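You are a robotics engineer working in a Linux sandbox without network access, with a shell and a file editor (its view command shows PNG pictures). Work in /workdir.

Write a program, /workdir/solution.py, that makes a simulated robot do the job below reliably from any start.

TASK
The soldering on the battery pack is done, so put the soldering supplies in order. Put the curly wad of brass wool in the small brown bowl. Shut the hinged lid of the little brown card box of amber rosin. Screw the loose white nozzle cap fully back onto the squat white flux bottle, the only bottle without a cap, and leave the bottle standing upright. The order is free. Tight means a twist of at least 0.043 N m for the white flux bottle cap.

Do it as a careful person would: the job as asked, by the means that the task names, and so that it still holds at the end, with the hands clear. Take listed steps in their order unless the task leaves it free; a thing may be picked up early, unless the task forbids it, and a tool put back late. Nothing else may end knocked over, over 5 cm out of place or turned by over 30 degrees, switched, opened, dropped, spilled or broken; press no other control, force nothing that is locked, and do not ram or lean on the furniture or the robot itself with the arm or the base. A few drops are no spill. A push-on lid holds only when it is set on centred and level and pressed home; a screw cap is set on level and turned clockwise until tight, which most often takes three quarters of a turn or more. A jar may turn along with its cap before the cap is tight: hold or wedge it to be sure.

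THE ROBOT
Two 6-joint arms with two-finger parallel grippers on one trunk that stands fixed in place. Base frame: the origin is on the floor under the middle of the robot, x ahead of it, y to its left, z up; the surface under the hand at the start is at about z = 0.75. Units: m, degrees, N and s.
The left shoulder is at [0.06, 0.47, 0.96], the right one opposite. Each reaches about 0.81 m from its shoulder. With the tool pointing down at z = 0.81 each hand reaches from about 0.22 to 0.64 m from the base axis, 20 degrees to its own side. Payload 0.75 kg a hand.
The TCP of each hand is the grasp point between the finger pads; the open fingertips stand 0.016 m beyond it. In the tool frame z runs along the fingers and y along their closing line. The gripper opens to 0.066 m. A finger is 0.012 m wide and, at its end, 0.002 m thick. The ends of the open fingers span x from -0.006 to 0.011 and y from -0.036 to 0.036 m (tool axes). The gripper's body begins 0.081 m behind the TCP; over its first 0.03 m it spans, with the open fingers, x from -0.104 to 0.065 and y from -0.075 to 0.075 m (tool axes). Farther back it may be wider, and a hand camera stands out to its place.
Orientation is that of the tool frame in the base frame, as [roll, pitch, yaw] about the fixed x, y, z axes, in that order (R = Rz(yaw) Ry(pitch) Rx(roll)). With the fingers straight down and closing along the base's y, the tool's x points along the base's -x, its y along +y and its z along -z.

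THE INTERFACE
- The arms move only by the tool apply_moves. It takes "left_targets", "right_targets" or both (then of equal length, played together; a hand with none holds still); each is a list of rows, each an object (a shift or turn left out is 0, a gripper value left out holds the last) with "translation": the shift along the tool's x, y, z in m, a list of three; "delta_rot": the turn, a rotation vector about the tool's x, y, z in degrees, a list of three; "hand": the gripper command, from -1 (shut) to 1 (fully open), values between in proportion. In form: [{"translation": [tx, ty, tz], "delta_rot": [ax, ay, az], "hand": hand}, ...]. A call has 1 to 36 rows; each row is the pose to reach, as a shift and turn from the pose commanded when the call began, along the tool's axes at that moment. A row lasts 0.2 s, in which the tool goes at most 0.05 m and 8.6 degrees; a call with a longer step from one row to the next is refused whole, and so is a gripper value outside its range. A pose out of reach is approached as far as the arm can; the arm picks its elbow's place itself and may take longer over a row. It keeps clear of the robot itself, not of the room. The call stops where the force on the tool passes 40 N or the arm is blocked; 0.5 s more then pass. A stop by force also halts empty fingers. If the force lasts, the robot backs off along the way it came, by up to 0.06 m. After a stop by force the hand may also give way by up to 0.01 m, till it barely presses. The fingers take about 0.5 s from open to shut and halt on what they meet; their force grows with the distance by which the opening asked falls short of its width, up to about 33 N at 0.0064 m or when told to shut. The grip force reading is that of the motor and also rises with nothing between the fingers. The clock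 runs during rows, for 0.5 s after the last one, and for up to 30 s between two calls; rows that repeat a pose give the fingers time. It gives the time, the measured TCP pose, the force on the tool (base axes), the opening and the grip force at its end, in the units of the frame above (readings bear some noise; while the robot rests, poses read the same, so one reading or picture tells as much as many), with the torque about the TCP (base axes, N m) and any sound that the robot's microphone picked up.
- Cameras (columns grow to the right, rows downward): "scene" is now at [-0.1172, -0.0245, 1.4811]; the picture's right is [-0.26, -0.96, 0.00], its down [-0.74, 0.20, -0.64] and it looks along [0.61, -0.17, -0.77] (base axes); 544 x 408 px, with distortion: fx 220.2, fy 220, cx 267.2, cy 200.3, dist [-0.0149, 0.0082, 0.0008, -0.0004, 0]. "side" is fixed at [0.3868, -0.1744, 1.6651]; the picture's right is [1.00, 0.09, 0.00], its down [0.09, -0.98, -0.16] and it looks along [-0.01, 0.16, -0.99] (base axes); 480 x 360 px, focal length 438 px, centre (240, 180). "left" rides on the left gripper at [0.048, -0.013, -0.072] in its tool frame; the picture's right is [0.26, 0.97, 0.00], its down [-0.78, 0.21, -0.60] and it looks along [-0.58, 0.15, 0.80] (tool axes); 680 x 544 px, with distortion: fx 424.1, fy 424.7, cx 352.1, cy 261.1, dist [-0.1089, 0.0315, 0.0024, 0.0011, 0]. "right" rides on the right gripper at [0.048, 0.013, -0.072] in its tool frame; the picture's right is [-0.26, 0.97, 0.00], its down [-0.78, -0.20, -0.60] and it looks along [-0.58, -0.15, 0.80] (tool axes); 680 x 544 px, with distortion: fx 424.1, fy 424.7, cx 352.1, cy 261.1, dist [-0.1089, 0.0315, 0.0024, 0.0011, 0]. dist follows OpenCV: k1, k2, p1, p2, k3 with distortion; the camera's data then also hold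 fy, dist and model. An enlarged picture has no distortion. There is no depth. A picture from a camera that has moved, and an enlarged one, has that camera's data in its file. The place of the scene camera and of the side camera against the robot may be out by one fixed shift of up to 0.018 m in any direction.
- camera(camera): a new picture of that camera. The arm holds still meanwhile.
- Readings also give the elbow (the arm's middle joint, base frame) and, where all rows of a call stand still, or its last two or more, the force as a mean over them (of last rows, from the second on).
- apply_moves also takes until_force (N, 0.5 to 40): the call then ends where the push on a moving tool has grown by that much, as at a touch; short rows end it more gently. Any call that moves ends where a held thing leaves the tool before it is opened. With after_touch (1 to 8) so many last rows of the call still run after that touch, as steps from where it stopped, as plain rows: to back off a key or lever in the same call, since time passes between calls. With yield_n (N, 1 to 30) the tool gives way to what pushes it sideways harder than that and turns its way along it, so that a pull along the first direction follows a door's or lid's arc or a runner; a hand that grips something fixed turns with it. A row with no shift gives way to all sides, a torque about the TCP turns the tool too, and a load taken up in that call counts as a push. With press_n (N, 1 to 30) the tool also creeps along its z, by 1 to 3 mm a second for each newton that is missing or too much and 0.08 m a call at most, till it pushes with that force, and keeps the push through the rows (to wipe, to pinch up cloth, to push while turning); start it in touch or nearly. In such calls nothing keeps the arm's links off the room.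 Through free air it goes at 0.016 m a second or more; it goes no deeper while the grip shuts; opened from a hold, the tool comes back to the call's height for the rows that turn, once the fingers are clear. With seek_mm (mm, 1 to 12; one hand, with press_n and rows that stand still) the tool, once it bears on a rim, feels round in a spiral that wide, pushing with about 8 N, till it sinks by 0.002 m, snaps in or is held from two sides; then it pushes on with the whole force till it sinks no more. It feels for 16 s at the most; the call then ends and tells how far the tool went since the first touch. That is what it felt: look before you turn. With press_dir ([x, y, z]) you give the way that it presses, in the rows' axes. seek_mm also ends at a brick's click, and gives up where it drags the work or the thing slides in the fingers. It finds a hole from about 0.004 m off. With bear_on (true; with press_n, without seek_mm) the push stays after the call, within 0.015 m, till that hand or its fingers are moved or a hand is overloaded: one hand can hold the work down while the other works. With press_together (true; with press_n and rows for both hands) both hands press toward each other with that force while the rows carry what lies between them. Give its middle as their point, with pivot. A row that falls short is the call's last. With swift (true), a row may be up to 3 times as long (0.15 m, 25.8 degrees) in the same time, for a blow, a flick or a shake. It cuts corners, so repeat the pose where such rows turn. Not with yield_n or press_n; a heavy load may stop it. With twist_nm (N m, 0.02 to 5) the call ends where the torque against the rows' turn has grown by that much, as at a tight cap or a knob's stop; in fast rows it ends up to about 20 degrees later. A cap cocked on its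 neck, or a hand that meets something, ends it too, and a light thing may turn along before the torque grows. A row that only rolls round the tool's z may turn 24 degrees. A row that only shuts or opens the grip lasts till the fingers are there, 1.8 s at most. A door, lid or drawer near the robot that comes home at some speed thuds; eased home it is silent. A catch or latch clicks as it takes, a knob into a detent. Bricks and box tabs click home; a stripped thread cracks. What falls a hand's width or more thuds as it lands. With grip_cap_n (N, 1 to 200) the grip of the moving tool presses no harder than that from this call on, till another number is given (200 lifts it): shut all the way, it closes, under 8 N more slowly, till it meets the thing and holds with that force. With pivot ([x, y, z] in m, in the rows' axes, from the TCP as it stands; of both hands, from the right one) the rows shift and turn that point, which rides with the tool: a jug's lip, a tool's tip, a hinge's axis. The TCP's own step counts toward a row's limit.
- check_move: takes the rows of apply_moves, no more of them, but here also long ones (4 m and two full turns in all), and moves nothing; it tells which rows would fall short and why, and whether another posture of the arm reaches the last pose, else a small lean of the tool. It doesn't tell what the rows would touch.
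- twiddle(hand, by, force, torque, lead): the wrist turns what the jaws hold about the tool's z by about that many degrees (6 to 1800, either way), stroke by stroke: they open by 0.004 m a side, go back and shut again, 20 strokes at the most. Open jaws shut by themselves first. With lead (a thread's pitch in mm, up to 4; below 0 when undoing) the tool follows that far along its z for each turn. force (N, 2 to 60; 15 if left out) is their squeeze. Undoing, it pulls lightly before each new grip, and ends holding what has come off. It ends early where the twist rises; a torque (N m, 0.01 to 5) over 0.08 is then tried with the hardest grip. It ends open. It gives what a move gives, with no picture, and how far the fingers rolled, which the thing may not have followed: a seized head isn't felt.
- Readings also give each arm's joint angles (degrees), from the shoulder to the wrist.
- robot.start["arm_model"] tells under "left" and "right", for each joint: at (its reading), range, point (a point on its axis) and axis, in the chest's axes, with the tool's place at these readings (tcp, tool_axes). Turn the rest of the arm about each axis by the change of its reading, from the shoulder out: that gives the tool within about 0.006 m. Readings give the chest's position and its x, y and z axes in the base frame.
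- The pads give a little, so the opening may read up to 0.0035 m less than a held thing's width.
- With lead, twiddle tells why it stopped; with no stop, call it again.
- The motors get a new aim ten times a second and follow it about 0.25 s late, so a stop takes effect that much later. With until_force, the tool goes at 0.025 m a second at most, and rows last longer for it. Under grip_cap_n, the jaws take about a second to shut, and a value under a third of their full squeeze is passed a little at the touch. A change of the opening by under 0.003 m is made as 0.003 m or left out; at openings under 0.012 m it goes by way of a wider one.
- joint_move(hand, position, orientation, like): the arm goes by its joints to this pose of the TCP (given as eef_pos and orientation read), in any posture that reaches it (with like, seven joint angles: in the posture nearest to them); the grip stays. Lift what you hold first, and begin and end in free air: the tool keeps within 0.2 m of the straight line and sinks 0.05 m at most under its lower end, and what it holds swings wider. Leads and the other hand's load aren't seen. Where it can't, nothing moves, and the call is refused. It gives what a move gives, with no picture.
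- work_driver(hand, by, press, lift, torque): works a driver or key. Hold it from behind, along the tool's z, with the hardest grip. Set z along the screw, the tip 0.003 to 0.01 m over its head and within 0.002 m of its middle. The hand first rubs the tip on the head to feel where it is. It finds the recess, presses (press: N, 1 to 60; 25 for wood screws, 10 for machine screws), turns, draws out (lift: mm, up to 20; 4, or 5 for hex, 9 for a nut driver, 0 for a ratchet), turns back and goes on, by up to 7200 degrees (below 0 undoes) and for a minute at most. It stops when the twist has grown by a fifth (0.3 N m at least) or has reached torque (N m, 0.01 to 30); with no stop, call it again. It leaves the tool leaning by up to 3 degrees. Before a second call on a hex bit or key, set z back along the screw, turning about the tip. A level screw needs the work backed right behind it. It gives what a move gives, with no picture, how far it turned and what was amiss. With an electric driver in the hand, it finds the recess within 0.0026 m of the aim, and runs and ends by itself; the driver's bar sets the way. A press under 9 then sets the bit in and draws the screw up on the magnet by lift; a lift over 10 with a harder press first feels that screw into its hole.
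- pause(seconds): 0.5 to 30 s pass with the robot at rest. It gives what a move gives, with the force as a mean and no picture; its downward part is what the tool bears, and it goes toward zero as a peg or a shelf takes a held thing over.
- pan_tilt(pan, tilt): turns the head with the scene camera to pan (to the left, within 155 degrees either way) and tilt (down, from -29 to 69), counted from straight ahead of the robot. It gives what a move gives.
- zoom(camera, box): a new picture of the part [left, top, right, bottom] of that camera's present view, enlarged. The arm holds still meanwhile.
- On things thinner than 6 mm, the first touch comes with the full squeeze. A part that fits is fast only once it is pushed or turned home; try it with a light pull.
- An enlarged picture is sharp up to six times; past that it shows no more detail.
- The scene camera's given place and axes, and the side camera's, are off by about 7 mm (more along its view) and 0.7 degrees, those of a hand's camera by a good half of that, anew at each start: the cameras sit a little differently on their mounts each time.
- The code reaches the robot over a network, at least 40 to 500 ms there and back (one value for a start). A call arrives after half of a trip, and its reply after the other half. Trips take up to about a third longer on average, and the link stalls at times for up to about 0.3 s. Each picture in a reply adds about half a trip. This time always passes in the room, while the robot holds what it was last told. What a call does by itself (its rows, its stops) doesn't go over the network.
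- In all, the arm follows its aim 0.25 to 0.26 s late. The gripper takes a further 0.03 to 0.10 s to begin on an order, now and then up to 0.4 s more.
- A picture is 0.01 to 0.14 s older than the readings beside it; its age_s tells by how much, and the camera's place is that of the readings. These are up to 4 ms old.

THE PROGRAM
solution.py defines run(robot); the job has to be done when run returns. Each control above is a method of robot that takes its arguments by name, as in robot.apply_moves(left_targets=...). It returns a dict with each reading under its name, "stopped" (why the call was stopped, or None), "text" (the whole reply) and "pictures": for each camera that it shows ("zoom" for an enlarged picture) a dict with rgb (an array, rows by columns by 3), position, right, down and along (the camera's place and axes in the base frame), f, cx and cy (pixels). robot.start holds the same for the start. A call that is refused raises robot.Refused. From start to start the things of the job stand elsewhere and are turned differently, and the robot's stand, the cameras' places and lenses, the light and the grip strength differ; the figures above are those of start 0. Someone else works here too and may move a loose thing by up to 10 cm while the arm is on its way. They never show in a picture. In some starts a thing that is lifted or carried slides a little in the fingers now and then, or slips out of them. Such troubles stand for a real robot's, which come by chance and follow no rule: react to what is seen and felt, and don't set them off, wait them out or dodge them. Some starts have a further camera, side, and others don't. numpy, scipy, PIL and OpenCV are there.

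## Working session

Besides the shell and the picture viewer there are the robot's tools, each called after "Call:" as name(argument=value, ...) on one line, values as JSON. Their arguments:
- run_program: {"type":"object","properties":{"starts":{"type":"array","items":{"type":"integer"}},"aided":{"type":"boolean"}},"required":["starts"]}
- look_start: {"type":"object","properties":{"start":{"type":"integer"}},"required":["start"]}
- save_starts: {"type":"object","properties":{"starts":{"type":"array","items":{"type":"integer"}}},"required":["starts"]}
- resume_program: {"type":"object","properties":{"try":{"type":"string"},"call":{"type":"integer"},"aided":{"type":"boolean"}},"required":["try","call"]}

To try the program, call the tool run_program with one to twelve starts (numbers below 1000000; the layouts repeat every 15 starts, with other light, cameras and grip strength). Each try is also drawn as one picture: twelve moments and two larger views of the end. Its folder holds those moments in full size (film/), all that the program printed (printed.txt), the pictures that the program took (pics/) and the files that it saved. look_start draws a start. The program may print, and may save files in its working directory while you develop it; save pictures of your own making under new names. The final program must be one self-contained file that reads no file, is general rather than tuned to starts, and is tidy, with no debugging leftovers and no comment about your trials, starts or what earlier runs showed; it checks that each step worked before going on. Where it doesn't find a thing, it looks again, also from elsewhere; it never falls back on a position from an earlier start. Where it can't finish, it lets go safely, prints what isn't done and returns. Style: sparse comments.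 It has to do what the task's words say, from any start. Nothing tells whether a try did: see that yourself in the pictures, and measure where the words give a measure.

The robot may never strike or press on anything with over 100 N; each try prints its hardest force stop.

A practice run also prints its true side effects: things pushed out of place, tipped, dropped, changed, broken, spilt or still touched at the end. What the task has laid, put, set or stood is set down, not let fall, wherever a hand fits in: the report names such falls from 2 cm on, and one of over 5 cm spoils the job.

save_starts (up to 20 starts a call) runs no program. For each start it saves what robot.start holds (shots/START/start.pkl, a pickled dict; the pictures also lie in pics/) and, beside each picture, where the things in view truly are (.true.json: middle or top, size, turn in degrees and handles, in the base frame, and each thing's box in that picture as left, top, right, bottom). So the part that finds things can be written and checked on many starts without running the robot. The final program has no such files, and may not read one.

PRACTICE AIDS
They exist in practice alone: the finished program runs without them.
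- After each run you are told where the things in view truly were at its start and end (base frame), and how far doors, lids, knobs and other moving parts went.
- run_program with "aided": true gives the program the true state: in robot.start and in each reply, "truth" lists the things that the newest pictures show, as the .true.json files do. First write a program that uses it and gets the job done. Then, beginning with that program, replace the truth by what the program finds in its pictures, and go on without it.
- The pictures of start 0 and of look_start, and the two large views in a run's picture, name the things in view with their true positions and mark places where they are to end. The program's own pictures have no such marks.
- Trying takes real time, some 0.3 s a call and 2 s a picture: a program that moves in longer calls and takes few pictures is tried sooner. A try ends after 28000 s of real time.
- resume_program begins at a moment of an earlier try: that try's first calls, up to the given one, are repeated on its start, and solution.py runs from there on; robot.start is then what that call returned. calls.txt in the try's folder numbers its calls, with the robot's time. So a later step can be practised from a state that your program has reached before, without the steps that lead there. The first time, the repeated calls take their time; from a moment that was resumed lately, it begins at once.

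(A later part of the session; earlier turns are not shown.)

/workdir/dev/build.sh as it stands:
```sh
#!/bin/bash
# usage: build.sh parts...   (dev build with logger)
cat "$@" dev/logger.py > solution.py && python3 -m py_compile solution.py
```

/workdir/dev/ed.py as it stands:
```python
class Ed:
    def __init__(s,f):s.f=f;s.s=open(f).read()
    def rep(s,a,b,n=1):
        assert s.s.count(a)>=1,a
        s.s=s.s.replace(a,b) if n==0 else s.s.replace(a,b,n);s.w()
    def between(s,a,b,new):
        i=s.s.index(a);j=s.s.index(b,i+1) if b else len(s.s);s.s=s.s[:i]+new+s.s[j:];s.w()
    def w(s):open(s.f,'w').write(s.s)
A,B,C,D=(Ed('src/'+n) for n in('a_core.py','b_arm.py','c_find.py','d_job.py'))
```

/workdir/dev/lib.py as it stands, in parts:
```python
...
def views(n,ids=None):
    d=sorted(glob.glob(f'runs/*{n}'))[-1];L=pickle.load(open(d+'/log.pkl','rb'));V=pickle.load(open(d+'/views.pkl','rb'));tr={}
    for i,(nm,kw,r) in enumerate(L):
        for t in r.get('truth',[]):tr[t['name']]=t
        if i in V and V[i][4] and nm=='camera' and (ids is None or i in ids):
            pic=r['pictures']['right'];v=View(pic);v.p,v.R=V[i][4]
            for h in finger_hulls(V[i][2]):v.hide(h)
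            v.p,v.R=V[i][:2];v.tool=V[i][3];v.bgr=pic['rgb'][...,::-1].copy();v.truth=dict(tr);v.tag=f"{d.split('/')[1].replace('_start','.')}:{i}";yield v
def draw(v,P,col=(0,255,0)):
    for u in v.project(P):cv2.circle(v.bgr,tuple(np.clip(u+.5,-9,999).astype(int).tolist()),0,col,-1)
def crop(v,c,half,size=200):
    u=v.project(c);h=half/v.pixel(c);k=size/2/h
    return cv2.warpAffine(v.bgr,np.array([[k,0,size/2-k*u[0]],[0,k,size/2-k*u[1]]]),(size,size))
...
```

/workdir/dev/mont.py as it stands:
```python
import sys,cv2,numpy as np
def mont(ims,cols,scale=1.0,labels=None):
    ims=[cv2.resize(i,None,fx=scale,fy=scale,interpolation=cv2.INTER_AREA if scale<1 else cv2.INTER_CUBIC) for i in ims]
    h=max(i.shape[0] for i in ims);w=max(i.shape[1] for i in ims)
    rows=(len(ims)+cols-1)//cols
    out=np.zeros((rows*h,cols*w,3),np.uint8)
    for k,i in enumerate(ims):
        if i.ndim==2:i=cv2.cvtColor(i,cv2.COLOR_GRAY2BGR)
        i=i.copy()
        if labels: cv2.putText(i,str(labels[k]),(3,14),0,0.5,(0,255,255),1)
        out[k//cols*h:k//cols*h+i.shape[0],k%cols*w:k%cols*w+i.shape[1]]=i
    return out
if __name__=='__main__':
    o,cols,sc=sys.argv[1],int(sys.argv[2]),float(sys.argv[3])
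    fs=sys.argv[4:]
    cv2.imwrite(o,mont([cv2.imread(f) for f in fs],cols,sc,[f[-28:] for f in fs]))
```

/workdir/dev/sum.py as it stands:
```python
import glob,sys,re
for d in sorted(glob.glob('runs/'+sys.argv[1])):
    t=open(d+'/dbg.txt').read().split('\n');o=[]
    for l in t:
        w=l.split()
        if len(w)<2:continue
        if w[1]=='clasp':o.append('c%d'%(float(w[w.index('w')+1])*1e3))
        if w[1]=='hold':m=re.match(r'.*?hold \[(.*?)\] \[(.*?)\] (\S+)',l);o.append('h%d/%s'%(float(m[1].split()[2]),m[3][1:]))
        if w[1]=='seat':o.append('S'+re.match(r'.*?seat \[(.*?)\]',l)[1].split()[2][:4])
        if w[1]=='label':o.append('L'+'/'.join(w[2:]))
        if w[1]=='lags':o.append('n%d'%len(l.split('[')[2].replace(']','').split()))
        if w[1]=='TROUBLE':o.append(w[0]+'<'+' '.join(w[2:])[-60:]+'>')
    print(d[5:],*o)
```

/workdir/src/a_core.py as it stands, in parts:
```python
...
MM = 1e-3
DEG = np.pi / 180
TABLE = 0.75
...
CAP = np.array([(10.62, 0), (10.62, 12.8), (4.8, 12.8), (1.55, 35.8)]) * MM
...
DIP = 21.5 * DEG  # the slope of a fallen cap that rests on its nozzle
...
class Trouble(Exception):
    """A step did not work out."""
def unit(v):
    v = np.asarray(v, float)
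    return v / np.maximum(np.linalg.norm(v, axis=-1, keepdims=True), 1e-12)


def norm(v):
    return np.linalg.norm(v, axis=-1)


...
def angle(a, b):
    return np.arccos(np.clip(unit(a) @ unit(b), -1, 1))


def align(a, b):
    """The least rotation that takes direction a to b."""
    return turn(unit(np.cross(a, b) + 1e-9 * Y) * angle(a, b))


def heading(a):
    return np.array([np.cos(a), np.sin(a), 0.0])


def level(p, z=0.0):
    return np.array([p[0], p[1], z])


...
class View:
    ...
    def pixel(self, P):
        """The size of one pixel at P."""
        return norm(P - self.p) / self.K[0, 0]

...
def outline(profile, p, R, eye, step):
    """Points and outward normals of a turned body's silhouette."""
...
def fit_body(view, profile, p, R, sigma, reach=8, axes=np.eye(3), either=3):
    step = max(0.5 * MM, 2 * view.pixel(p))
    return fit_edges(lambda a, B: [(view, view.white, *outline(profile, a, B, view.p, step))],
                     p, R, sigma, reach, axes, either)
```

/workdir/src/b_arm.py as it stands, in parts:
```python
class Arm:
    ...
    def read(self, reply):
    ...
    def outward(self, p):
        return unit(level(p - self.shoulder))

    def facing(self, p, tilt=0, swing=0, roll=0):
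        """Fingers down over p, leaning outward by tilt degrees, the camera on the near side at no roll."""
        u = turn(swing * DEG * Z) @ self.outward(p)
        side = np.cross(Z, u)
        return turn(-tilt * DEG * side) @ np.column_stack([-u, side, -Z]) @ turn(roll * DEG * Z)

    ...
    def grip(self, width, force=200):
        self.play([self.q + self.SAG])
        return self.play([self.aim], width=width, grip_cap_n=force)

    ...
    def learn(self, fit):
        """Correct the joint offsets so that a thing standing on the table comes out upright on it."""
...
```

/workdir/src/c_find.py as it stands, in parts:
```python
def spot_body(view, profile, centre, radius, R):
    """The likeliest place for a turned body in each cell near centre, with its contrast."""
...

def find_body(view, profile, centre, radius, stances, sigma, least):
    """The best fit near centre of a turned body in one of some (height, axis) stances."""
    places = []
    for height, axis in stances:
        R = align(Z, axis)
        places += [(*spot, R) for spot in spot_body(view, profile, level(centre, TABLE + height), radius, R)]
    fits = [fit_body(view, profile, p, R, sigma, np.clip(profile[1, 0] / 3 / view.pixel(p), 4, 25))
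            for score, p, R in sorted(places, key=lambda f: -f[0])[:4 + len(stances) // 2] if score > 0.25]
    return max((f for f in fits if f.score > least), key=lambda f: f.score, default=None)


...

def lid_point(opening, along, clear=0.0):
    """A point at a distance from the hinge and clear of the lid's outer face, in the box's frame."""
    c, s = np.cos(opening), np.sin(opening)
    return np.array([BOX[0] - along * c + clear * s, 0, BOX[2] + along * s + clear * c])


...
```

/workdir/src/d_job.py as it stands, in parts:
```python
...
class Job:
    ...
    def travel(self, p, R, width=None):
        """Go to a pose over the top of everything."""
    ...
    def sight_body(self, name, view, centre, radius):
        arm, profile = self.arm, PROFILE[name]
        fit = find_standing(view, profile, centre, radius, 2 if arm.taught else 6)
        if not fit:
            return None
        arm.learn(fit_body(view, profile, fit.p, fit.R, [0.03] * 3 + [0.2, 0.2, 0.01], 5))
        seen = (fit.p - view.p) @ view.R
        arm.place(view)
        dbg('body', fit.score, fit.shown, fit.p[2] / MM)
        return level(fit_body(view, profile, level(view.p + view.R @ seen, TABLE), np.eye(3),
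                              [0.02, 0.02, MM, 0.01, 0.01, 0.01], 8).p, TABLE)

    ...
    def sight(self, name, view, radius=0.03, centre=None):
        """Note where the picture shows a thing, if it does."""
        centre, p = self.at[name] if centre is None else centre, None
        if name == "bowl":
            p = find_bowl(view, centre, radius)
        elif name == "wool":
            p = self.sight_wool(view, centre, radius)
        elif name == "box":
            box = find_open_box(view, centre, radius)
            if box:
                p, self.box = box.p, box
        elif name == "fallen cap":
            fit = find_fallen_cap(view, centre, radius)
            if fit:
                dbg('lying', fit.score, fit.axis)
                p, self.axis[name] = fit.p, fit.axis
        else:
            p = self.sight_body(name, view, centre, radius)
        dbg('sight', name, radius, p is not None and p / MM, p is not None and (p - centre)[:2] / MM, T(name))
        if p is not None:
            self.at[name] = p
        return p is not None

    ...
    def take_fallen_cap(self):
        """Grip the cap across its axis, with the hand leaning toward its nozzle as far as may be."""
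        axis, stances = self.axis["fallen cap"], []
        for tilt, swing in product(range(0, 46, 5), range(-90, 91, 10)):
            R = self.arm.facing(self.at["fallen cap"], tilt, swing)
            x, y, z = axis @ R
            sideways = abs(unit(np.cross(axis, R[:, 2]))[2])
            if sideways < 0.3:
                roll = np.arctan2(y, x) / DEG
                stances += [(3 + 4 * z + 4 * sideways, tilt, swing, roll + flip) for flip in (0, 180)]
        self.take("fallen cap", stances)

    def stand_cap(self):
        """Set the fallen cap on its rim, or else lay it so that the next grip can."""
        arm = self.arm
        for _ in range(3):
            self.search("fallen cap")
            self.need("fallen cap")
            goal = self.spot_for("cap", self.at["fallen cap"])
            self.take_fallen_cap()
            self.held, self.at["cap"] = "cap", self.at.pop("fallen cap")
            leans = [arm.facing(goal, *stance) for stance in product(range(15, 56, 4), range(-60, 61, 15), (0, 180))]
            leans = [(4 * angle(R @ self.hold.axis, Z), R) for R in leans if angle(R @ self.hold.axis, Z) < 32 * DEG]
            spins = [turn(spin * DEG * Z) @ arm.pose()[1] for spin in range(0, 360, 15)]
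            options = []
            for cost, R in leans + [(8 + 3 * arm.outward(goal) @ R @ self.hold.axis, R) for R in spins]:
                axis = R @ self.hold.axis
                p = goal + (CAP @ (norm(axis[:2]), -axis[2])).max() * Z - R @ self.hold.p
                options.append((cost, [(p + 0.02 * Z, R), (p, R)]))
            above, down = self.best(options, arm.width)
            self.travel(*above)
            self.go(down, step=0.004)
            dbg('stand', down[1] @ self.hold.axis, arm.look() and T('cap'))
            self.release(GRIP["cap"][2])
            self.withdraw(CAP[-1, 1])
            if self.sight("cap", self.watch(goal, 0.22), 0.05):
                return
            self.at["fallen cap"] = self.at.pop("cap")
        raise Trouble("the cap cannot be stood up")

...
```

View /workdir/runs/026_start125/film.png

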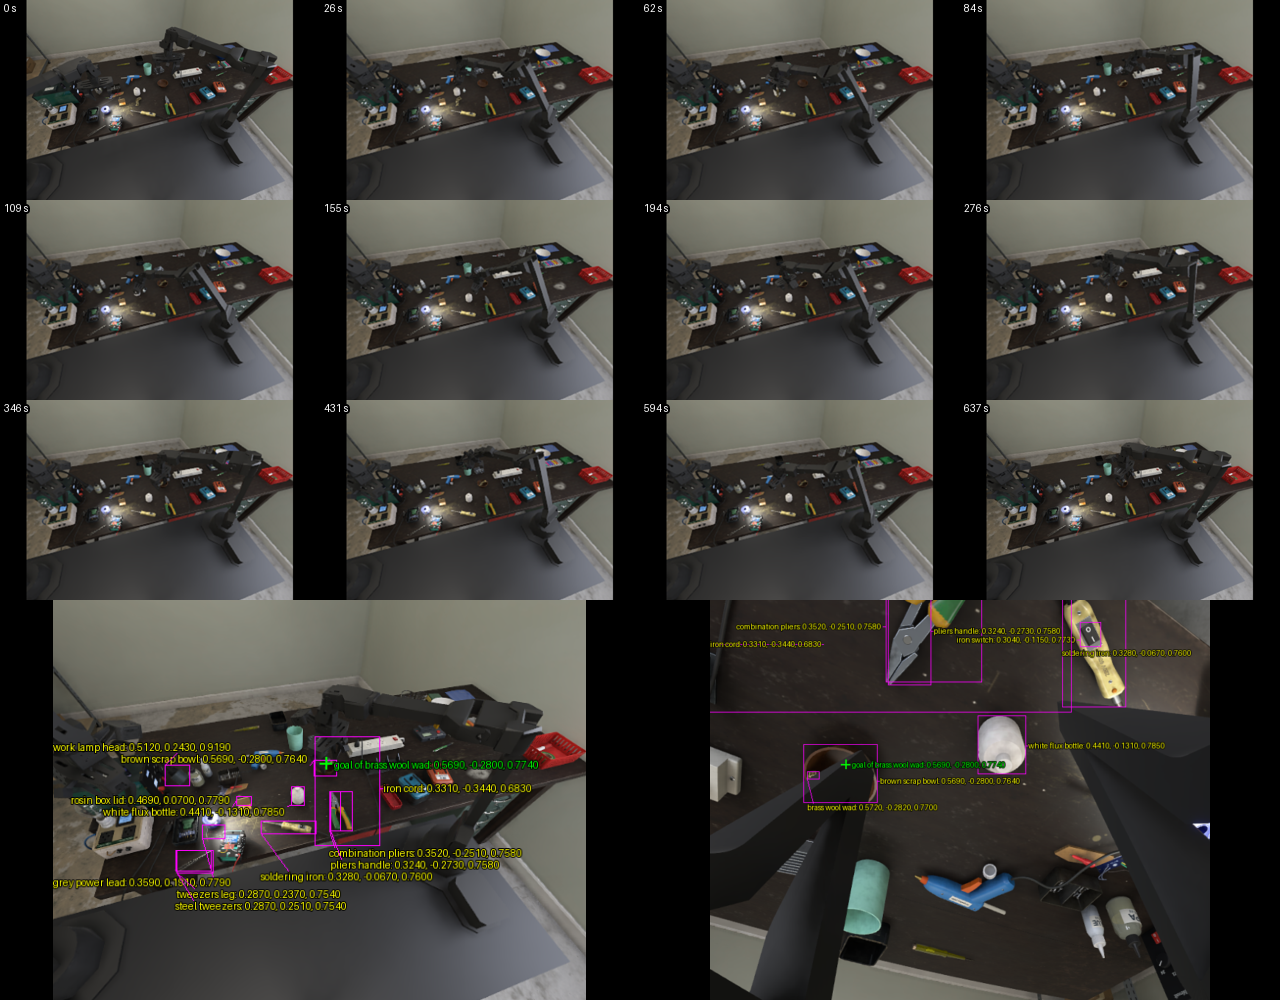

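```bash
cd /workdir && for s in 122 125; do echo == $s; grep -nE -B1 "sight cap 0\.[0-9]+ \[|TROUBLE" runs/026_start$s/dbg.txt | grep -v '^--' | awk -F'[][]' '$2>110' | head -30| cut -c1-170 ; done;  grep -nE "STEP|TROUBLE|stand|clasp" runs/026_start120/dbg.txt | cut -c1-170
```

```text
== 122
106-[125] body 0.75 0.54 750.21
107:[125] sight cap 0.22 [ 681.79 -161.46  750.  ] [181.79 -61.46] [[0.689, -0.153, 0.758], 154.0, 112]
118-[142] body 0.7 0.46 750.23
119:[142] sight cap 0.22 [ 680.55 -162.22  750.  ] [180.55 -62.22] [[0.689, -0.153, 0.758], 154.0, 112]
128-[156] body 0.7 0.5 750.16
129:[156] sight cap 0.22 [ 679.41 -162.97  750.  ] [179.41 -62.97] [[0.689, -0.153, 0.758], 154.0, 112]
138-[170] body 0.71 0.52 750.16
139:[170] sight cap 0.22 [ 677.67 -163.75  750.  ] [177.67 -63.75] [[0.689, -0.153, 0.758], 154.0, 112]
148-[184] body 0.71 0.52 750.06
149:[184] sight cap 0.22 [ 675.21 -165.39  750.  ] [175.21 -65.39] [[0.689, -0.153, 0.758], 154.0, 112]
158-[198] body 0.74 0.48 750.06
159:[198] sight cap 0.22 [ 673.5 -166.   750. ] [173.5 -66. ] [[0.689, -0.153, 0.758], 154.0, 112]
202-[269] sight cap 0.22 False False [[0.689, -0.153, 0.758], 154.0, 112]
203:[269] TROUBLE the cap is nowhere to be seen
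212-[280] body 0.74 0.48 750.14
213:[280] sight cap 0.22 [ 676.81 -163.84  750.  ] [176.81 -63.84] [[0.689, -0.153, 0.758], 154.0, 112]
224-[297] body 0.72 0.54 749.87
225:[297] sight cap 0.22 [ 678.71 -162.35  750.  ] [178.71 -62.35] [[0.689, -0.153, 0.758], 154.0, 112]
234-[311] body 0.71 0.52 750.05
235:[311] sight cap 0.22 [ 679.   -162.77  750.  ] [179.   -62.77] [[0.689, -0.153, 0.758], 154.0, 112]
244-[325] body 0.7 0.44 750.09
245:[325] sight cap 0.22 [ 677.88 -162.78  750.  ] [177.88 -62.78] [[0.689, -0.153, 0.758], 154.0, 112]
254-[339] body 0.76 0.54 750.
255:[339] sight cap 0.22 [ 679.09 -162.95  750.  ] [179.09 -62.95] [[0.689, -0.153, 0.758], 154.0, 112]
264-[353] body 0.74 0.57 749.68
265:[353] sight cap 0.22 [ 682.09 -161.65  750.  ] [182.09 -61.65] [[0.689, -0.153, 0.758], 154.0, 112]
274-[367] body 0.71 0.57 749.86
275:[367] sight cap 0.22 [ 679.23 -163.31  750.  ] [179.23 -63.31] [[0.689, -0.153, 0.758], 154.0, 112]
276:[367] TROUBLE the cap could not be gripped
290-[387] body 0.74 0.57 749.41
== 125
109-[125] body 0.71 1. 749.98
110:[125] sight cap 0.22 [662.68 -29.54 750.  ] [162.68  70.46] [[0.659, -0.023, 0.758], -83.0, 112]
112-[128] spot [ 502.79 -207.12  750.  ] 47.77
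113:[128] TROUBLE there is no free way
145-[179] body 0.84 1. 753.32
146:[179] sight cap 0.22 [656.07 -30.32 750.  ] [156.07  69.68] [[0.659, -0.023, 0.758], -83.0, 112]
148-[182] spot [ 502.45 -206.29  750.  ] 49.56
149:[182] TROUBLE there is no free way
163-[202] body 0.71 1. 749.78
164:[202] sight cap 0.22 [663.12 -30.06 750.  ] [163.12  69.94] [[0.659, -0.023, 0.758], -83.0, 112]
166-[205] spot [ 502.07 -205.5   750.  ] 50.94
167:[205] TROUBLE there is no free way
199-[256] body 0.8 1. 753.02
200:[256] sight cap 0.22 [657.87 -28.96 750.  ] [157.87  71.04] [[0.659, -0.023, 0.758], -83.0, 112]
202-[259] spot [ 502.44 -206.28  750.  ] 47.97
203:[259] TROUBLE there is no free way
235-[310] body 0.84 1. 752.96
236:[310] sight cap 0.22 [658.32 -29.09 750.  ] [158.32  70.91] [[0.659, -0.023, 0.758], -83.0, 112]
238-[313] spot [ 502.59 -206.48  750.  ] 49.73
239:[313] TROUBLE there is no free way
1:[0] STEP prepare
14:[19] STEP stow_wool
38:[39] clasp p [ 413.88 -102.52  767.46] q5 -0.75 lead [-0.01 -1.65 -0.27  0.11 -0.03  0.13] F [0.8, -0.7, -0.2] Mz -0.03 w 0.0222 11.9 
53:[53] STEP <lambda>
55:[53] STEP cap_bottle
72:[68] clasp p [560.26 -37.53 797.25] q5 -0.19 lead [ 0.06 -1.75 -0.59 -0.22  0.19  0.23] F [13.4, 11.4, -1.2] Mz 0.01 w 0.048 12. 
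88:[90] clasp p [ 535.73 -119.26  769.18] q5 -19.05 lead [-0.02 -1.62 -0.4  -0.05  0.17  0.21] F [18.7, 11.7, 0.2] Mz 0.03 w 0.0207 11.5 
102:[108] clasp p [ 526.5  -162.78  768.36] q5 -75.18 lead [-0.01 -1.57 -0.5   0.13 -0.02  0.15] F [6.7, 3.3, 0.0] Mz -0.02 w 0.0203 12.7 
104:[117] TROUBLE injected drop
106:[121] STEP cap_bottle
215:[270] clasp p [469.95 -75.99 772.47] q5 -13.03 lead [-0.01 -1.6  -0.17  0.14 -0.05  0.04] F [0.9, 1.1, -0.1] Mz 0. w 0.0207 12.8 
217:[275] stand [-0.89 -0.46 -0.03] [[0.367, -0.068, 0.761], 116.0, 91]
282:[357] TROUBLE the fallen cap could not be gripped
284:[361] STEP cap_bottle
383:[490] TROUBLE the fallen cap could not be gripped
385:[494] STEP cap_bottle
487:[624] TROUBLE the fallen cap could not be gripped
489:[628] STEP cap_bottle
591:[755] TROUBLE the fallen cap could not be gripped
593:[759] STEP cap_bottle
695:[887] TROUBLE the fallen cap could not be gripped
```

```bash
cd /workdir && python3 dev/sum.py '01[89]*'; python3 dev/sum.py '02[0-2]*'
```

```text
020_start10 c22 L[np.int64(327)] c47 h38/.76 c20 h19/.99 c20 h18/.86 S63.5 c20 n25
020_start11 c18 L[np.int64(250)] c47 h41/.7 c20 h18/.98 c20 h19/.74 S63.1 c20 n28
020_start12 c18 L[np.int64(319)] c47 h46/.93 c20 h19/.98 c20 h26/.42 [137]<the cap has slipped> h21/.98 c20 h18/.75 S62.7 c20 n28
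020_start13 c10 [33]<ng left the tool; the commanded pose is now the measured one> c0 c17 L[np.int64(78),/np.int64(188)] c47 h41/.19 [130]<the bottle has slipped> h44/.26 c47 [156]<ng left the tool; the commanded pose is now the measured one> c20 h19/.96 c20 h22/.74 S63.3 c20 n26
020_start14 c18 L[np.int64(302)] c47 h40/.92 c20 h20/.99 c20 h20/.82 S63.3 c20 n23
020_start6 c20 [44]<the bowl is not where it was> c18 [76]<ng left the tool; the commanded pose is now the measured one> c22 [112]<ng left the tool; the commanded pose is now the measured one> [142]<there is no free way> [159]<there is no free way> [176]<there is no free way> c47 h40/.88 c20 h19/.98 c20 h18/.82 S62.9 c20 n24
020_start9 c19 L[np.int64(288)] c47 h43/.89 c20 h20/.98 c20 h22/.66 S65.6 c20 c20 n39
021_start103 c22 L[np.int64(24),/np.int64(331)] c47 h54/.88 c20 h19/.99 c20 h19/.97 S63.3 c20 n25
021_start106 c21 L[np.int64(333)] c47 h43/.85 c20 h21/.98 c20 h19/.93 S63.3 c20 n24
021_start111 c22 L[np.int64(253)] c47 h43/.79 c20 h18/.85 c20 h19/.99 S69.9 h19/.97 S63.1 c20 c20 n39
021_start118 c22 L[np.int64(328)] c47 h42/.9 c20 h20/.86 c20 h18/.99 S63.7 c20 n23
022_start120 c22 L[np.int64(881)] c48 h45/.92 c20 h18/.96 c20 h18/.99 S63.4 c20 n27
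022_start122 c21 L[np.int64(328)] c47 h46/.92 c20 h18/.98 c20 h21/.91 S63.3 c20 n30
022_start123 c22 L[np.int64(347)] c47 h40/.82 c20 h19/.99 c20 h20/.97 S63.8 c20 n25
022_start124 c22 L[np.int64(341)] c48 h42/.79 c20 h19/.97 c20 h20/.96 S63.8 c20 n31
022_start125 c0 c22 L[np.int64(328)] c47 h45/.94 c20 h22/.99 c20 h18/.98 S63.7 c20 n26
022_start127 c22 L[np.int64(326)] c47 h46/.97 c20 h19/.97 c20 h20/.98 S63.6 c20 n24
022_start128 c22 L[np.int64(328)] c48 h43/.93 c20 h20/.99 c20 h18/.99 S63.3 c20 n26
022_start129 c22 L[np.int64(73),/np.int64(22),/np.int64(73),/np.int64(17)] [142]<the box is nowhere to be seen> [211]<the box is nowhere to be seen> [280]<the box is nowhere to be seen> c47 [301]<ng left the tool; the commanded pose is now the measured one> c47 h43/.86 c20 h19/.99 c20 h20/.97 S63.3 c20 n22 [481]<the box is nowhere to be seen> [550]<the box is nowhere to be seen> [619]<the box is nowhere to be seen>
022_start130 c22 L[np.int64(73),/np.int64(17),/np.int64(58),/np.int64(17)] [146]<the box is nowhere to be seen> [210]<the box is nowhere to be seen> [274]<the box is nowhere to be seen> c47 h38/.8 c20 h18/.95 c20 h18/.97 S63.9 c20 n30 [471]<the box is nowhere to be seen> [535]<the box is nowhere to be seen> [599]<the box is nowhere to be seen>
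022_start131 c22 L[np.int64(293)] c47 h42/.8 c20 h19/.98 c20 h19/.94 S63.9 c20 n26
022_start132 c22 L[np.int64(316)] c47 h44/.93 c20 h19/.97 c20 h19/.98 S63.4 c20 c20 n35
022_start134 c22 L[np.int64(17),/np.int64(305)] c48 h57/.93 c20 h19/.79 c20 h20/.94 S64.1 c20 n22Traceback (most recent call last):
  File "/workdir/dev/sum.py", line 9, in <module>
    if w[1]=='seat':o.append('S'+re.match(r'.*?seat \[(.*?)\]',l)[1].split()[2][:4])
                                 ~~~~~~~~~~~~~~~~~~~~~~~~~~~~~~~~^^^
TypeError: 'NoneType' object is not subscriptable
```

```bash
cd /workdir && sed -n '216,250p' runs/026_start120/dbg.txt | cut -c1-150; cat > dev/t20.py <<'E'
exec(open('dev/lib.py').read())
def ffc(view, centre, radius):
    stances = [(CAP[1] @ (np.cos(dip), np.sin(dip)), heading(a * DEG) - np.tan(dip) * Z)
               for dip, a in product((0, DIP), range(0, 360, 24))]
    return find_body(view, CAP, centre, radius, stances, [0.02, 0.02, 2 * MM, 0.03, 0.03, 0.3], 0.3)
ims=[];tags=[]
for run,ids in (('026_start120',[224,226,238,253,275,*range(276,300)]),):
    for v in views(run,ids):
        t=v.truth['white flux bottle cap'];c=np.array(t['centre']);t0=time.time()
        if v.tag.endswith('253'):c=np.array([.449,.065,.76])
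        f=ffc(v,c,0.03)
        print(v.tag,c,f and (f.p+.018*f.axis-c)/MM,f and (f.axis,f.score),time.time()-t0)
        if f: draw(v,outline(CAP,f.p,f.R,v.p,MM)[0]);c=f.p
        ims.append(crop(v,c,0.05,300));tags.append(v.tag)
cv2.imwrite('view/a.png',mont(ims[:12],4,1,tags))
E
python3 dev/t20.py
```

```text
[270] best 5.48 [  51.9    42.69   76.7     0.88   59.89 -155.19]
[275] stand [-0.89 -0.46 -0.03] [[0.367, -0.068, 0.761], 116.0, 91]
[278] best 0.15 [52.75 26.9  90.13  0.35 61.88  0.6 ]
[282] sight cap 0.05 False False [[0.367, -0.067, 0.76], 116.0, 90]
[282] best 0.15 [54.11 10.4  96.25  0.35 72.27  1.93]
[285] lying 0.96 [-0.9  -0.44  0.02]
[285] sight fallen cap 0.22 [378.45 -65.75 761.49] [-0.46 -0.76] None
[285] best 0.15 [54.1  10.29 96.39  0.35 72.23  1.93]
[288] spot [419.64 -39.51 750.  ] 31.36
[288] best 1.23 [  61.51   27.23  107.91  -43.76   26.81 -108.62]
[292] lying 0.91 [-0.9  -0.44  0.08]
[292] sight fallen cap 0.03 [377.7  -65.02 759.89] [-0.75  0.73] None
[294] sight fallen cap 0.03 False False None
[294] sight fallen cap 0.13 False False None
[294] best 0.15 [54.21  9.73 95.2   0.35 73.98  1.93]
[298] lying 1. [-0.9  -0.44  0.02]
[298] sight fallen cap 0.22 [378.18 -66.09 761.31] [ 0.48 -1.08] None
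[298] best 1.23 [  61.52   27.2   108.02  -43.87   26.76 -108.49]
[302] lying 0.9 [-0.9  -0.44  0.07]
[302] sight fallen cap 0.03 [377.91 -64.84 759.8 ] [-0.27  1.26] None
[304] lying 0.86 [-0.89 -0.44 -0.12]
[304] sight fallen cap 0.03 [378.56 -64.69 762.3 ] [0.65 0.15] None
[306] settled [-0.69  0.59  0.39]
[307] sight fallen cap 0.03 False False None
[307] sight fallen cap 0.13 False False None
[307] best 0.15 [54.16  9.76 94.69  0.35 74.47  1.93]
[311] lying 0.99 [-0.9  -0.43  0.02]
[311] sight fallen cap 0.22 [378.26 -65.8  761.42] [-0.3  -1.12] None
[311] best 1.23 [  61.53   27.22  107.95  -43.8    26.8  -108.57]
[315] lying 0.9 [-0.9  -0.44  0.07]
[315] sight fallen cap 0.03 [377.93 -65.01 760.04] [-0.33  0.79] None
[317] lying 0.87 [-0.89 -0.44 -0.12]
[317] sight fallen cap 0.03 [378.36 -64.84 762.36] [0.43 0.17] None
[319] settled [ 0.19 -0.27 -0.02]
[320] sight fallen cap 0.03 False False None
026.120:224 [ 0.48 -0.07  0.76] [-3.29 -2.73  0.63] (array([ 0.54,  0.84, -0.03]), np.float64(0.9285714285714286)) 0.8307919502258301
026.120:226 [ 0.48 -0.07  0.76] [-3.29 -2.57  0.1 ] (array([ 0.54,  0.84, -0.03]), np.float64(0.9828326180257511)) 1.0105066299438477
026.120:238 [ 0.48 -0.07  0.76] [-3.4  -2.77  0.14] (array([ 0.54,  0.84, -0.03]), np.float64(0.9914163090128756)) 0.9148285388946533
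026.120:253 [0.45 0.07 0.76] [-15.5    6.91  -0.56] (array([-0.85,  0.39, -0.36]), np.float64(0.8205128205128205)) 0.8371787071228027
026.120:275 [ 0.37 -0.07  0.76] [-3.23 -4.39  0.22] (array([-0.9 , -0.43, -0.03]), np.float64(0.9803921568627451)) 0.8973958492279053
026.120:282 [ 0.37 -0.07  0.76] [-4.19 -6.05  0.98] (array([-0.9 , -0.44,  0.03]), np.float64(0.9658119658119658)) 0.9113149642944336
026.120:285 [ 0.37 -0.07  0.76] [-4.75 -6.58  1.9 ] (array([-0.9 , -0.44,  0.03]), np.float64(0.9625)) 0.8942756652832031
026.120:288 [ 0.37 -0.07  0.76] [-4.95 -6.62  2.  ] (array([-0.9 , -0.43,  0.02]), np.float64(0.9625)) 0.6251723766326904
026.120:292 [ 0.37 -0.07  0.76] [-5.41 -5.92  1.26] (array([-0.9 , -0.44,  0.08]), np.float64(0.9144385026737968)) 0.6829311847686768
026.120:294 [ 0.37 -0.07  0.76] [-4.31 -5.89  0.  ] (array([-0.89, -0.44, -0.12]), np.float64(0.8352059925093633)) 0.7224149703979492
026.120:298 [ 0.37 -0.07  0.76] [-5.04 -6.97  1.82] (array([-0.9 , -0.44,  0.02]), np.float64(1.0)) 0.5965359210968018
```

View /workdir/view/a.png

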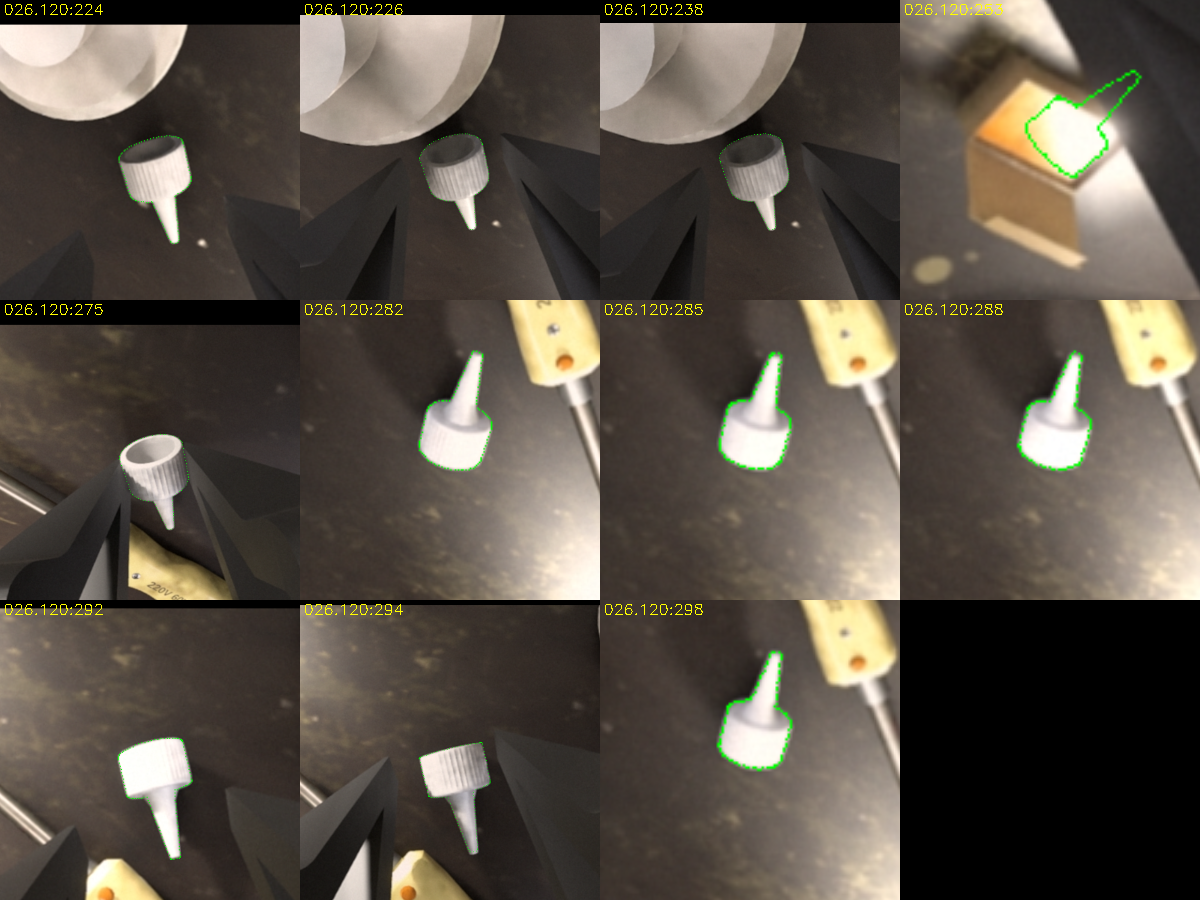

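```bash
cd /workdir && python3 - <<'E'
exec(open('dev/ed.py').read())
C.between('def find_body(','def lid_point(','''def rest_height(profile, axis):
    """How high the middle of its foot is when a turned body with this axis touches the bench."""
    return (profile @ (norm(axis[:2]), -axis[2])).max()


def find_body(view, profile, centre, radius, axes, sigma, least=0.7):
    """The best fit near centre of a turned body whose axis is near one of those given."""
    places = []
    for axis in axes:
        c, R = level(centre, TABLE + rest_height(profile, axis)), align(Z, axis)
        places += [(score, p, R) for score, p in spot_body(view, profile, c, radius, R) if score > 0.25]
    fits = [fit_body(view, profile, p, R, sigma, np.clip(profile[1, 0] / 3 / view.pixel(p), 4, 25))
            for _, p, R in sorted(places, key=lambda f: -f[0])[:4 + len(axes) // 2]]
    return max((f for f in fits if f.score > least), key=lambda f: f.score, default=None)


def find_standing(view, profile, centre, radius, loose):
    sigma = np.r_[0.02, 0.02, loose * MM, loose * 0.6 * DEG, loose * 0.6 * DEG, 0.01]
    return find_body(view, profile, centre, radius, [Z], sigma)


def find_fallen_cap(view, centre, radius, axis=None, least=0.9):
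    """The cap on its side, level or resting on its nozzle; with its axis known, a weaker match will do."""
    sigma = [0.02, 0.02, 2 * MM, 0.05, 0.05, 0.3]
    if axis is not None:
        return find_body(view, CAP, centre, radius, [axis], sigma)
    axes = [unit(heading(a * DEG) - np.tan(dip) * Z) for dip, a in product((0, DIP), range(0, 360, 24))]
    return find_body(view, CAP, centre, radius, axes, sigma, least)


''')
D.rep("fit = find_fallen_cap(view, centre, radius)","fit = find_fallen_cap(view, centre, radius, self.axis[name] if radius < 0.05 else None)")
D.rep('''        if not fit:
            return None
        arm.learn(''','''        if not fit or name == "cap" and radius > 0.05 and fit.score < 0.87 and find_fallen_cap(
                view, fit.p, 0.02, least=max(0.9, fit.score + 0.1)):
            return None
        arm.learn(''')
E
cat > dev/f1.py <<'E'


_gauge=Job.gauge_cap;_N_DROP=[0]
def _g2(self,R):
    _gauge(self,R)
    if _N_DROP[0]<2:
        _N_DROP[0]+=1;arm=self.arm
        rng=np.random.default_rng(int(abs(arm.q[0])*1e6))
        c=self.at['cap']+0.02*arm.outward(self.at['cap'])
        B=arm.facing(c,58,rng.choice([-70,-40,40,70]),0)
        self.travel(c+0.045*Z,B)
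        self.arm.grip(.035);self.held=None;raise Trouble('injected drop')
Job.gauge_cap=_g2
Job.shut_box=lambda s:None
E
dev/build.sh src/*.py dev/x_common.py dev/f1.py && echo ok
```

```text
ok
```

Call:
run_program(starts=[120,122,125], aided=true)

```text
start 120: the program ran to its end; ended at 1132 s after 687 calls; force stops 0; side effects: none; picture: runs/027_start120/film.png
truly, at the start (base frame, m): brass wool wad middle [0.479, -0.039, 0.758], turned 97.0 degrees; brown scrap bowl middle [0.516, -0.245, 0.764], turned -114.0 degrees; rosin box lid middle [0.469, 0.07, 0.779], turned to 110.0 degrees (shut 0.0, open 140.0); white flux bottle middle [0.567, -0.031, 0.785], turned 132.0 degrees; red balance wire middle [0.281, 0.131, 0.798]; white balance wire middle [0.272, 0.115, 0.797]; yellow balance wire middle [0.278, 0.14, 0.795]; red power lead middle [0.225, 0.112, 0.79]; bare battery pack middle [0.297, 0.124, 0.773], turned -106.0 degrees; iron switch middle [0.304, -0.115, 0.773], turned to -12.0 degrees (shut -12.0, open 12.0); work lamp head middle [0.512, 0.244, 0.919], turned to -0.0 degrees (shut -35.0, open 35.0); grey power lead middle [0.359, 0.191, 0.779]; soldering iron middle [0.328, -0.067, 0.76], turned -118.0 degrees; solder wire middle [0.413, 0.192, 0.78]; tweezers leg middle [0.287, 0.237, 0.754], turned to -0.0 degrees (shut 0.0, open 5.0); steel tweezers middle [0.287, 0.251, 0.754], turned -69.0 degrees
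truly, at the end (base frame, m): brass wool wad middle [0.517, -0.247, 0.772], turned 86.0 degrees; brown scrap bowl middle [0.518, -0.244, 0.764], turned -114.0 degrees; rosin box lid middle [0.469, 0.07, 0.779], turned to 110.0 degrees (shut 0.0, open 140.0); white flux bottle middle [0.44, -0.128, 0.785], turned 87.0 degrees; white flux bottle cap middle [0.44, -0.128, 0.827], turned -134.0 degrees; combination pliers middle [0.352, -0.251, 0.758], turned -90.0 degrees; pliers handle middle [0.325, -0.273, 0.758], turned to 0.0 degrees (shut 0.0, open 32.0); iron switch middle [0.304, -0.115, 0.773], turned to -12.0 degrees (shut -12.0, open 12.0); soldering iron middle [0.328, -0.067, 0.76], turned -118.0 degrees; work lamp head middle [0.512, 0.244, 0.919], turned to -0.0 degrees (shut -35.0, open 35.0); yellow balance wire middle [0.278, 0.14, 0.795]; red balance wire middle [0.281, 0.131, 0.798]; white balance wire middle [0.272, 0.115, 0.797]; grey power lead middle [0.359, 0.191, 0.779]; tweezers leg middle [0.287, 0.237, 0.754], turned to -0.0 degrees (shut 0.0, open 5.0); steel tweezers middle [0.287, 0.251, 0.754], turned -69.0 degrees
truly, parts that move: rosin box lid turns from 0 (shut) to 140 (open) degrees: 110 at the start, 110 to 110 on the way, 110 at the end; iron switch turns from -12 (shut) to 12 (open) degrees: -12 at the start, -12 to -12 on the way, -12 at the end; work lamp head turns from -35 (shut) to 35 (open) degrees: -0 at the start, -0 to -0 on the way, -0 at the end; tweezers leg turns from 0 (shut) to 5 (open) degrees: -0 at the start, -0 to -0 on the way, -0 at the end; pliers handle turns from 0 (shut) to 32 (open) degrees: 0 at the start, 0 to 0 on the way, 0 at the end; glue gun trigger turns from 0 (shut) to 20 (open) degrees: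 -0 at the start, -0 to -0 on the way, -0 at the end; power strip switch turns from -12 (shut) to 12 (open) degrees: 12 at the start, 12 to 12 on the way, 12 at the end

start 122: the program ran to its end; ended at 672 s after 411 calls; force stops 0; side effects: none; picture: runs/027_start122/film.png
truly, at the start (base frame, m): brass wool wad middle [0.434, -0.117, 0.758], turned -90.0 degrees; brown scrap bowl middle [0.527, -0.325, 0.764], turned 69.0 degrees; rosin box lid middle [0.469, 0.02, 0.779], turned to 110.0 degrees (shut 0.0, open 140.0); white flux bottle middle [0.516, -0.092, 0.785], turned 15.0 degrees; work lamp head middle [0.512, 0.193, 0.919], turned to -0.0 degrees (shut -35.0, open 35.0); red balance wire middle [0.281, 0.081, 0.798]; yellow balance wire middle [0.278, 0.09, 0.795]; white balance wire middle [0.272, 0.065, 0.797]; grey power lead middle [0.359, 0.141, 0.779]; bare battery pack middle [0.297, 0.074, 0.773], turned -106.0 degrees; solder wire middle [0.413, 0.142, 0.78]; red power lead middle [0.225, 0.062, 0.79]; solder spool middle [0.425, 0.14, 0.763], turned -90.0 degrees; pink wire offcut middle [0.371, 0.15, 0.751]; steel tweezers middle [0.287, 0.201, 0.754], turned -69.0 degrees; tweezers leg middle [0.287, 0.187, 0.754], turned to -0.0 degrees (shut 0.0, open 5.0)
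truly, at the end (base frame, m): brass wool wad middle [0.53, -0.325, 0.772], turned -123.0 degrees; brown scrap bowl middle [0.527, -0.325, 0.764], turned 68.0 degrees; rosin box lid middle [0.469, 0.02, 0.779], turned to 110.0 degrees (shut 0.0, open 140.0); white flux bottle middle [0.431, -0.112, 0.785], turned -124.0 degrees; white flux bottle cap middle [0.431, -0.112, 0.827], turned 167.0 degrees; iron switch middle [0.304, -0.165, 0.773], turned to -12.0 degrees (shut -12.0, open 12.0); soldering iron middle [0.328, -0.117, 0.76], turned -118.0 degrees; combination pliers middle [0.352, -0.301, 0.758], turned -90.0 degrees; pliers handle middle [0.324, -0.323, 0.758], turned to 0.0 degrees (shut 0.0, open 32.0); work lamp head middle [0.512, 0.193, 0.919], turned to -0.0 degrees (shut -35.0, open 35.0); direct socket middle [0.414, 0.382, 0.805], turned -88.0 degrees; test bulb middle [0.471, 0.454, 0.876], turned -88.0 degrees; rosin box middle [0.45, 0.02, 0.757], turned -90.0 degrees; grey spare knob middle [0.366, 0.39, 0.785], turned to -0.0 degrees (shut -135.0, open 135.0); yellow balance wire middle [0.278, 0.09, 0.795]; red balance wire middle [0.281, 0.081, 0.798]
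truly, parts that move: rosin box lid turns from 0 (shut) to 140 (open) degrees: 110 at the start, 110 to 110 on the way, 110 at the end; work lamp head turns from -35 (shut) to 35 (open) degrees: -0 at the start, -0 to -0 on the way, -0 at the end; tweezers leg turns from 0 (shut) to 5 (open) degrees: -0 at the start, -0 to -0 on the way, -0 at the end; iron switch turns from -12 (shut) to 12 (open) degrees: -12 at the start, -12 to -12 on the way, -12 at the end; pliers handle turns from 0 (shut) to 32 (open) degrees: 0 at the start, 0 to 0 on the way, 0 at the end; grey spare knob turns from -135 (shut) to 135 (open) degrees: -0 at the start, -0 to -0 on the way, -0 at the end; glue gun trigger turns from 0 (shut) to 20 (open) degrees: -0 at the start, -0 to -0 on the way, -0 at the end

start 125: the program ran to its end; ended at 983 s after 490 calls; force stops 0; side effects: none; picture: runs/027_start125/film.png
truly, at the start (base frame, m): brass wool wad middle [0.445, -0.048, 0.758], turned -156.0 degrees; brown scrap bowl middle [0.568, -0.283, 0.764], turned -91.0 degrees; rosin box lid middle [0.469, 0.07, 0.779], turned to 110.0 degrees (shut 0.0, open 140.0); white flux bottle middle [0.527, -0.054, 0.785], turned 88.0 degrees; red balance wire middle [0.281, 0.131, 0.798]; yellow balance wire middle [0.278, 0.14, 0.795]; white balance wire middle [0.272, 0.115, 0.797]; work lamp head middle [0.512, 0.243, 0.919], turned to -0.0 degrees (shut -35.0, open 35.0); grey power lead middle [0.359, 0.191, 0.779]; bare battery pack middle [0.297, 0.124, 0.773], turned -106.0 degrees; red power lead middle [0.225, 0.112, 0.79]; solder wire middle [0.413, 0.192, 0.78]; solder spool middle [0.425, 0.19, 0.763], turned -90.0 degrees; pink wire offcut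 middle [0.371, 0.2, 0.751]; steel tweezers middle [0.287, 0.251, 0.754], turned -69.0 degrees; tweezers leg middle [0.287, 0.237, 0.754], turned to -0.0 degrees (shut 0.0, open 5.0)
truly, at the end (base frame, m): brass wool wad middle [0.574, -0.28, 0.774], turned 174.0 degrees; brown scrap bowl middle [0.57, -0.28, 0.764], turned -91.0 degrees; rosin box lid middle [0.469, 0.07, 0.779], turned to 110.0 degrees (shut 0.0, open 140.0); white flux bottle middle [0.435, -0.128, 0.785], turned -101.0 degrees; white flux bottle cap middle [0.435, -0.128, 0.827], turned -176.0 degrees; combination pliers middle [0.352, -0.251, 0.758], turned -90.0 degrees; pliers handle middle [0.324, -0.273, 0.758], turned to 0.0 degrees (shut 0.0, open 32.0); iron switch middle [0.304, -0.115, 0.773], turned to -12.0 degrees (shut -12.0, open 12.0); soldering iron middle [0.328, -0.067, 0.76], turned -118.0 degrees; work lamp head middle [0.512, 0.243, 0.919], turned to -0.0 degrees (shut -35.0, open 35.0); yellow balance wire middle [0.278, 0.14, 0.795]; red balance wire middle [0.281, 0.131, 0.798]; white balance wire middle [0.272, 0.115, 0.797]; grey power lead middle [0.359, 0.191, 0.779]; tweezers leg middle [0.287, 0.237, 0.754], turned to -0.0 degrees (shut 0.0, open 5.0); steel tweezers middle [0.287, 0.251, 0.754], turned -69.0 degrees
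truly, parts that move: rosin box lid turns from 0 (shut) to 140 (open) degrees: 110 at the start, 110 to 110 on the way, 110 at the end; work lamp head turns from -35 (shut) to 35 (open) degrees: -0 at the start, -0 to -0 on the way, -0 at the end; tweezers leg turns from 0 (shut) to 5 (open) degrees: -0 at the start, -0 to -0 on the way, -0 at the end; pliers handle turns from 0 (shut) to 32 (open) degrees: 0 at the start, 0 to 0 on the way, 0 at the end; iron switch turns from -12 (shut) to 12 (open) degrees: -12 at the start, -12 to -12 on the way, -12 at the end; glue gun trigger turns from 0 (shut) to 20 (open) degrees: -0 at the start, -0 to -0 on the way, -0 at the end
```

```bash
cd /workdir; for s in 120 122 125; do echo == $s; grep -E "TROUBLE|stand|END|lags" runs/027_start$s/dbg.txt | cut -c1-210 ; done
```

```text
== 120
[115] TROUBLE injected drop
[198] TROUBLE the cap is nowhere to be seen
[268] END inf [[0.555, -0.187, 0.758], 128.0, 112] [[0.448, -0.121, 0.785], 163.0, 0]
[290] stand [-0.46 -0.8  -0.38] [[0.497, -0.18, 0.758], 80.0, 112]
[320] stand [-0.92 -0.02 -0.38] [[0.527, -0.338, 0.758], 24.0, 112]
[347] stand [-0.92  0.25 -0.31] [[0.557, -0.373, 0.76], 13.0, 110]
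[353] TROUBLE the cap cannot be stood up
[422] END inf [[0.555, -0.373, 0.758], 11.0, 112] [[0.448, -0.121, 0.785], 163.0, 0]
[444] stand [0.14 0.5  0.85] [[0.565, -0.321, 0.771], 69.0, 31]
[473] TROUBLE injected drop
[550] END inf [[0.557, -0.323, 0.758], -131.0, 112] [[0.448, -0.121, 0.785], 163.0, 0]
[582] stand [-0.8  -0.45 -0.39] [[0.56, -0.38, 0.759], -77.0, 116]
[610] stand [0.2  0.47 0.86] [[0.583, -0.413, 0.775], -167.0, 31]
[679] lags [0.44 0.4  0.6  0.56 0.28 0.38 0.39 0.48 0.62 0.35 0.34 0.74 0.37 0.49 0.83 0.82 0.12 0.33 0.48 0.88 0.89 0.92 1.09]
[685] END 59. [[0.44, -0.128, 0.827], -134.0, 0] [[0.44, -0.128, 0.785], 87.0, 0]
== 122
[115] TROUBLE injected drop
[138] TROUBLE the cap sits askew in the fingers
[176] TROUBLE injected drop
[251] END inf [[0.492, -0.163, 0.758], 81.0, 112] [[0.439, -0.111, 0.785], 18.0, 0]
[274] stand [-0.54 -0.75 -0.39] [[0.501, -0.224, 0.758], 158.0, 113]
[301] stand [-0.55 -0.77 -0.33] [[0.482, -0.184, 0.762], 156.0, 113]
[329] stand [ 0.49 -0.12  0.86] [[0.523, -0.221, 0.773], -138.0, 30]
[403] lags [0.32 0.44 0.2  0.43 0.14 0.25 0.3  0.51 0.23 0.36 0.55 0.34 0.29 0.39 0.46 0.2  0.17 0.17 0.36 0.49 0.74 0.89 0.79 0.71 0.75 0.79]
[409] END 60. [[0.431, -0.112, 0.827], 167.0, 0] [[0.431, -0.112, 0.785], -124.0, 0]
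== 125
[114] TROUBLE injected drop
[191] END inf [[0.508, -0.222, 0.758], 140.0, 112] [[0.443, -0.13, 0.785], 88.0, 0]
[212] stand [-0.54 -0.74 -0.41] [[0.464, -0.23, 0.762], 126.0, 111]
[240] stand [-0.52 -0.78 -0.36] [[0.503, -0.206, 0.762], 128.0, 112]
[271] stand [-0.91  0.04 -0.41] [[0.48, -0.252, 0.761], 68.0, 112]
[278] TROUBLE the cap cannot be stood up
[351] END inf [[0.48, -0.252, 0.758], 68.0, 112] [[0.443, -0.13, 0.785], 88.0, 0]
[374] stand [0.27 0.46 0.85] [[0.506, -0.2, 0.773], 9.0, 33]
[406] TROUBLE injected drop
[482] lags [0.59 0.43 0.33 0.55 0.53 0.27 0.22 0.63 0.45 0.71 0.6  0.28 0.58 0.22 0.44 0.49 0.56 0.37 0.75 0.89 0.67 0.9  0.61 0.78 0.74 0.61 1.12 0.9  1.11]
[488] END 59. [[0.435, -0.128, 0.827], -176.0, 0] [[0.435, -0.128, 0.785], -101.0, 0]
```

```bash
cd /workdir && python3 - <<'E'
exec(open('dev/ed.py').read())
D.rep("(3 + 4 * z + 4 * sideways, tilt","(6 + 8 * z + 4 * sideways, tilt")
D.rep("if angle(R @ self.hold.axis, Z) < 32 * DEG]","if angle(R @ self.hold.axis, Z) < 36 * DEG]")
D.rep('''                axis = R @ self.hold.axis
                p = goal + (CAP @ (norm(axis[:2]), -axis[2])).max() * Z - R @ self.hold.p
''','''                p = goal + rest_height(CAP, R @ self.hold.axis) * Z - R @ self.hold.p
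''')
E
dev/build.sh src/*.py dev/x_common.py && echo ok
```

```text
ok
```

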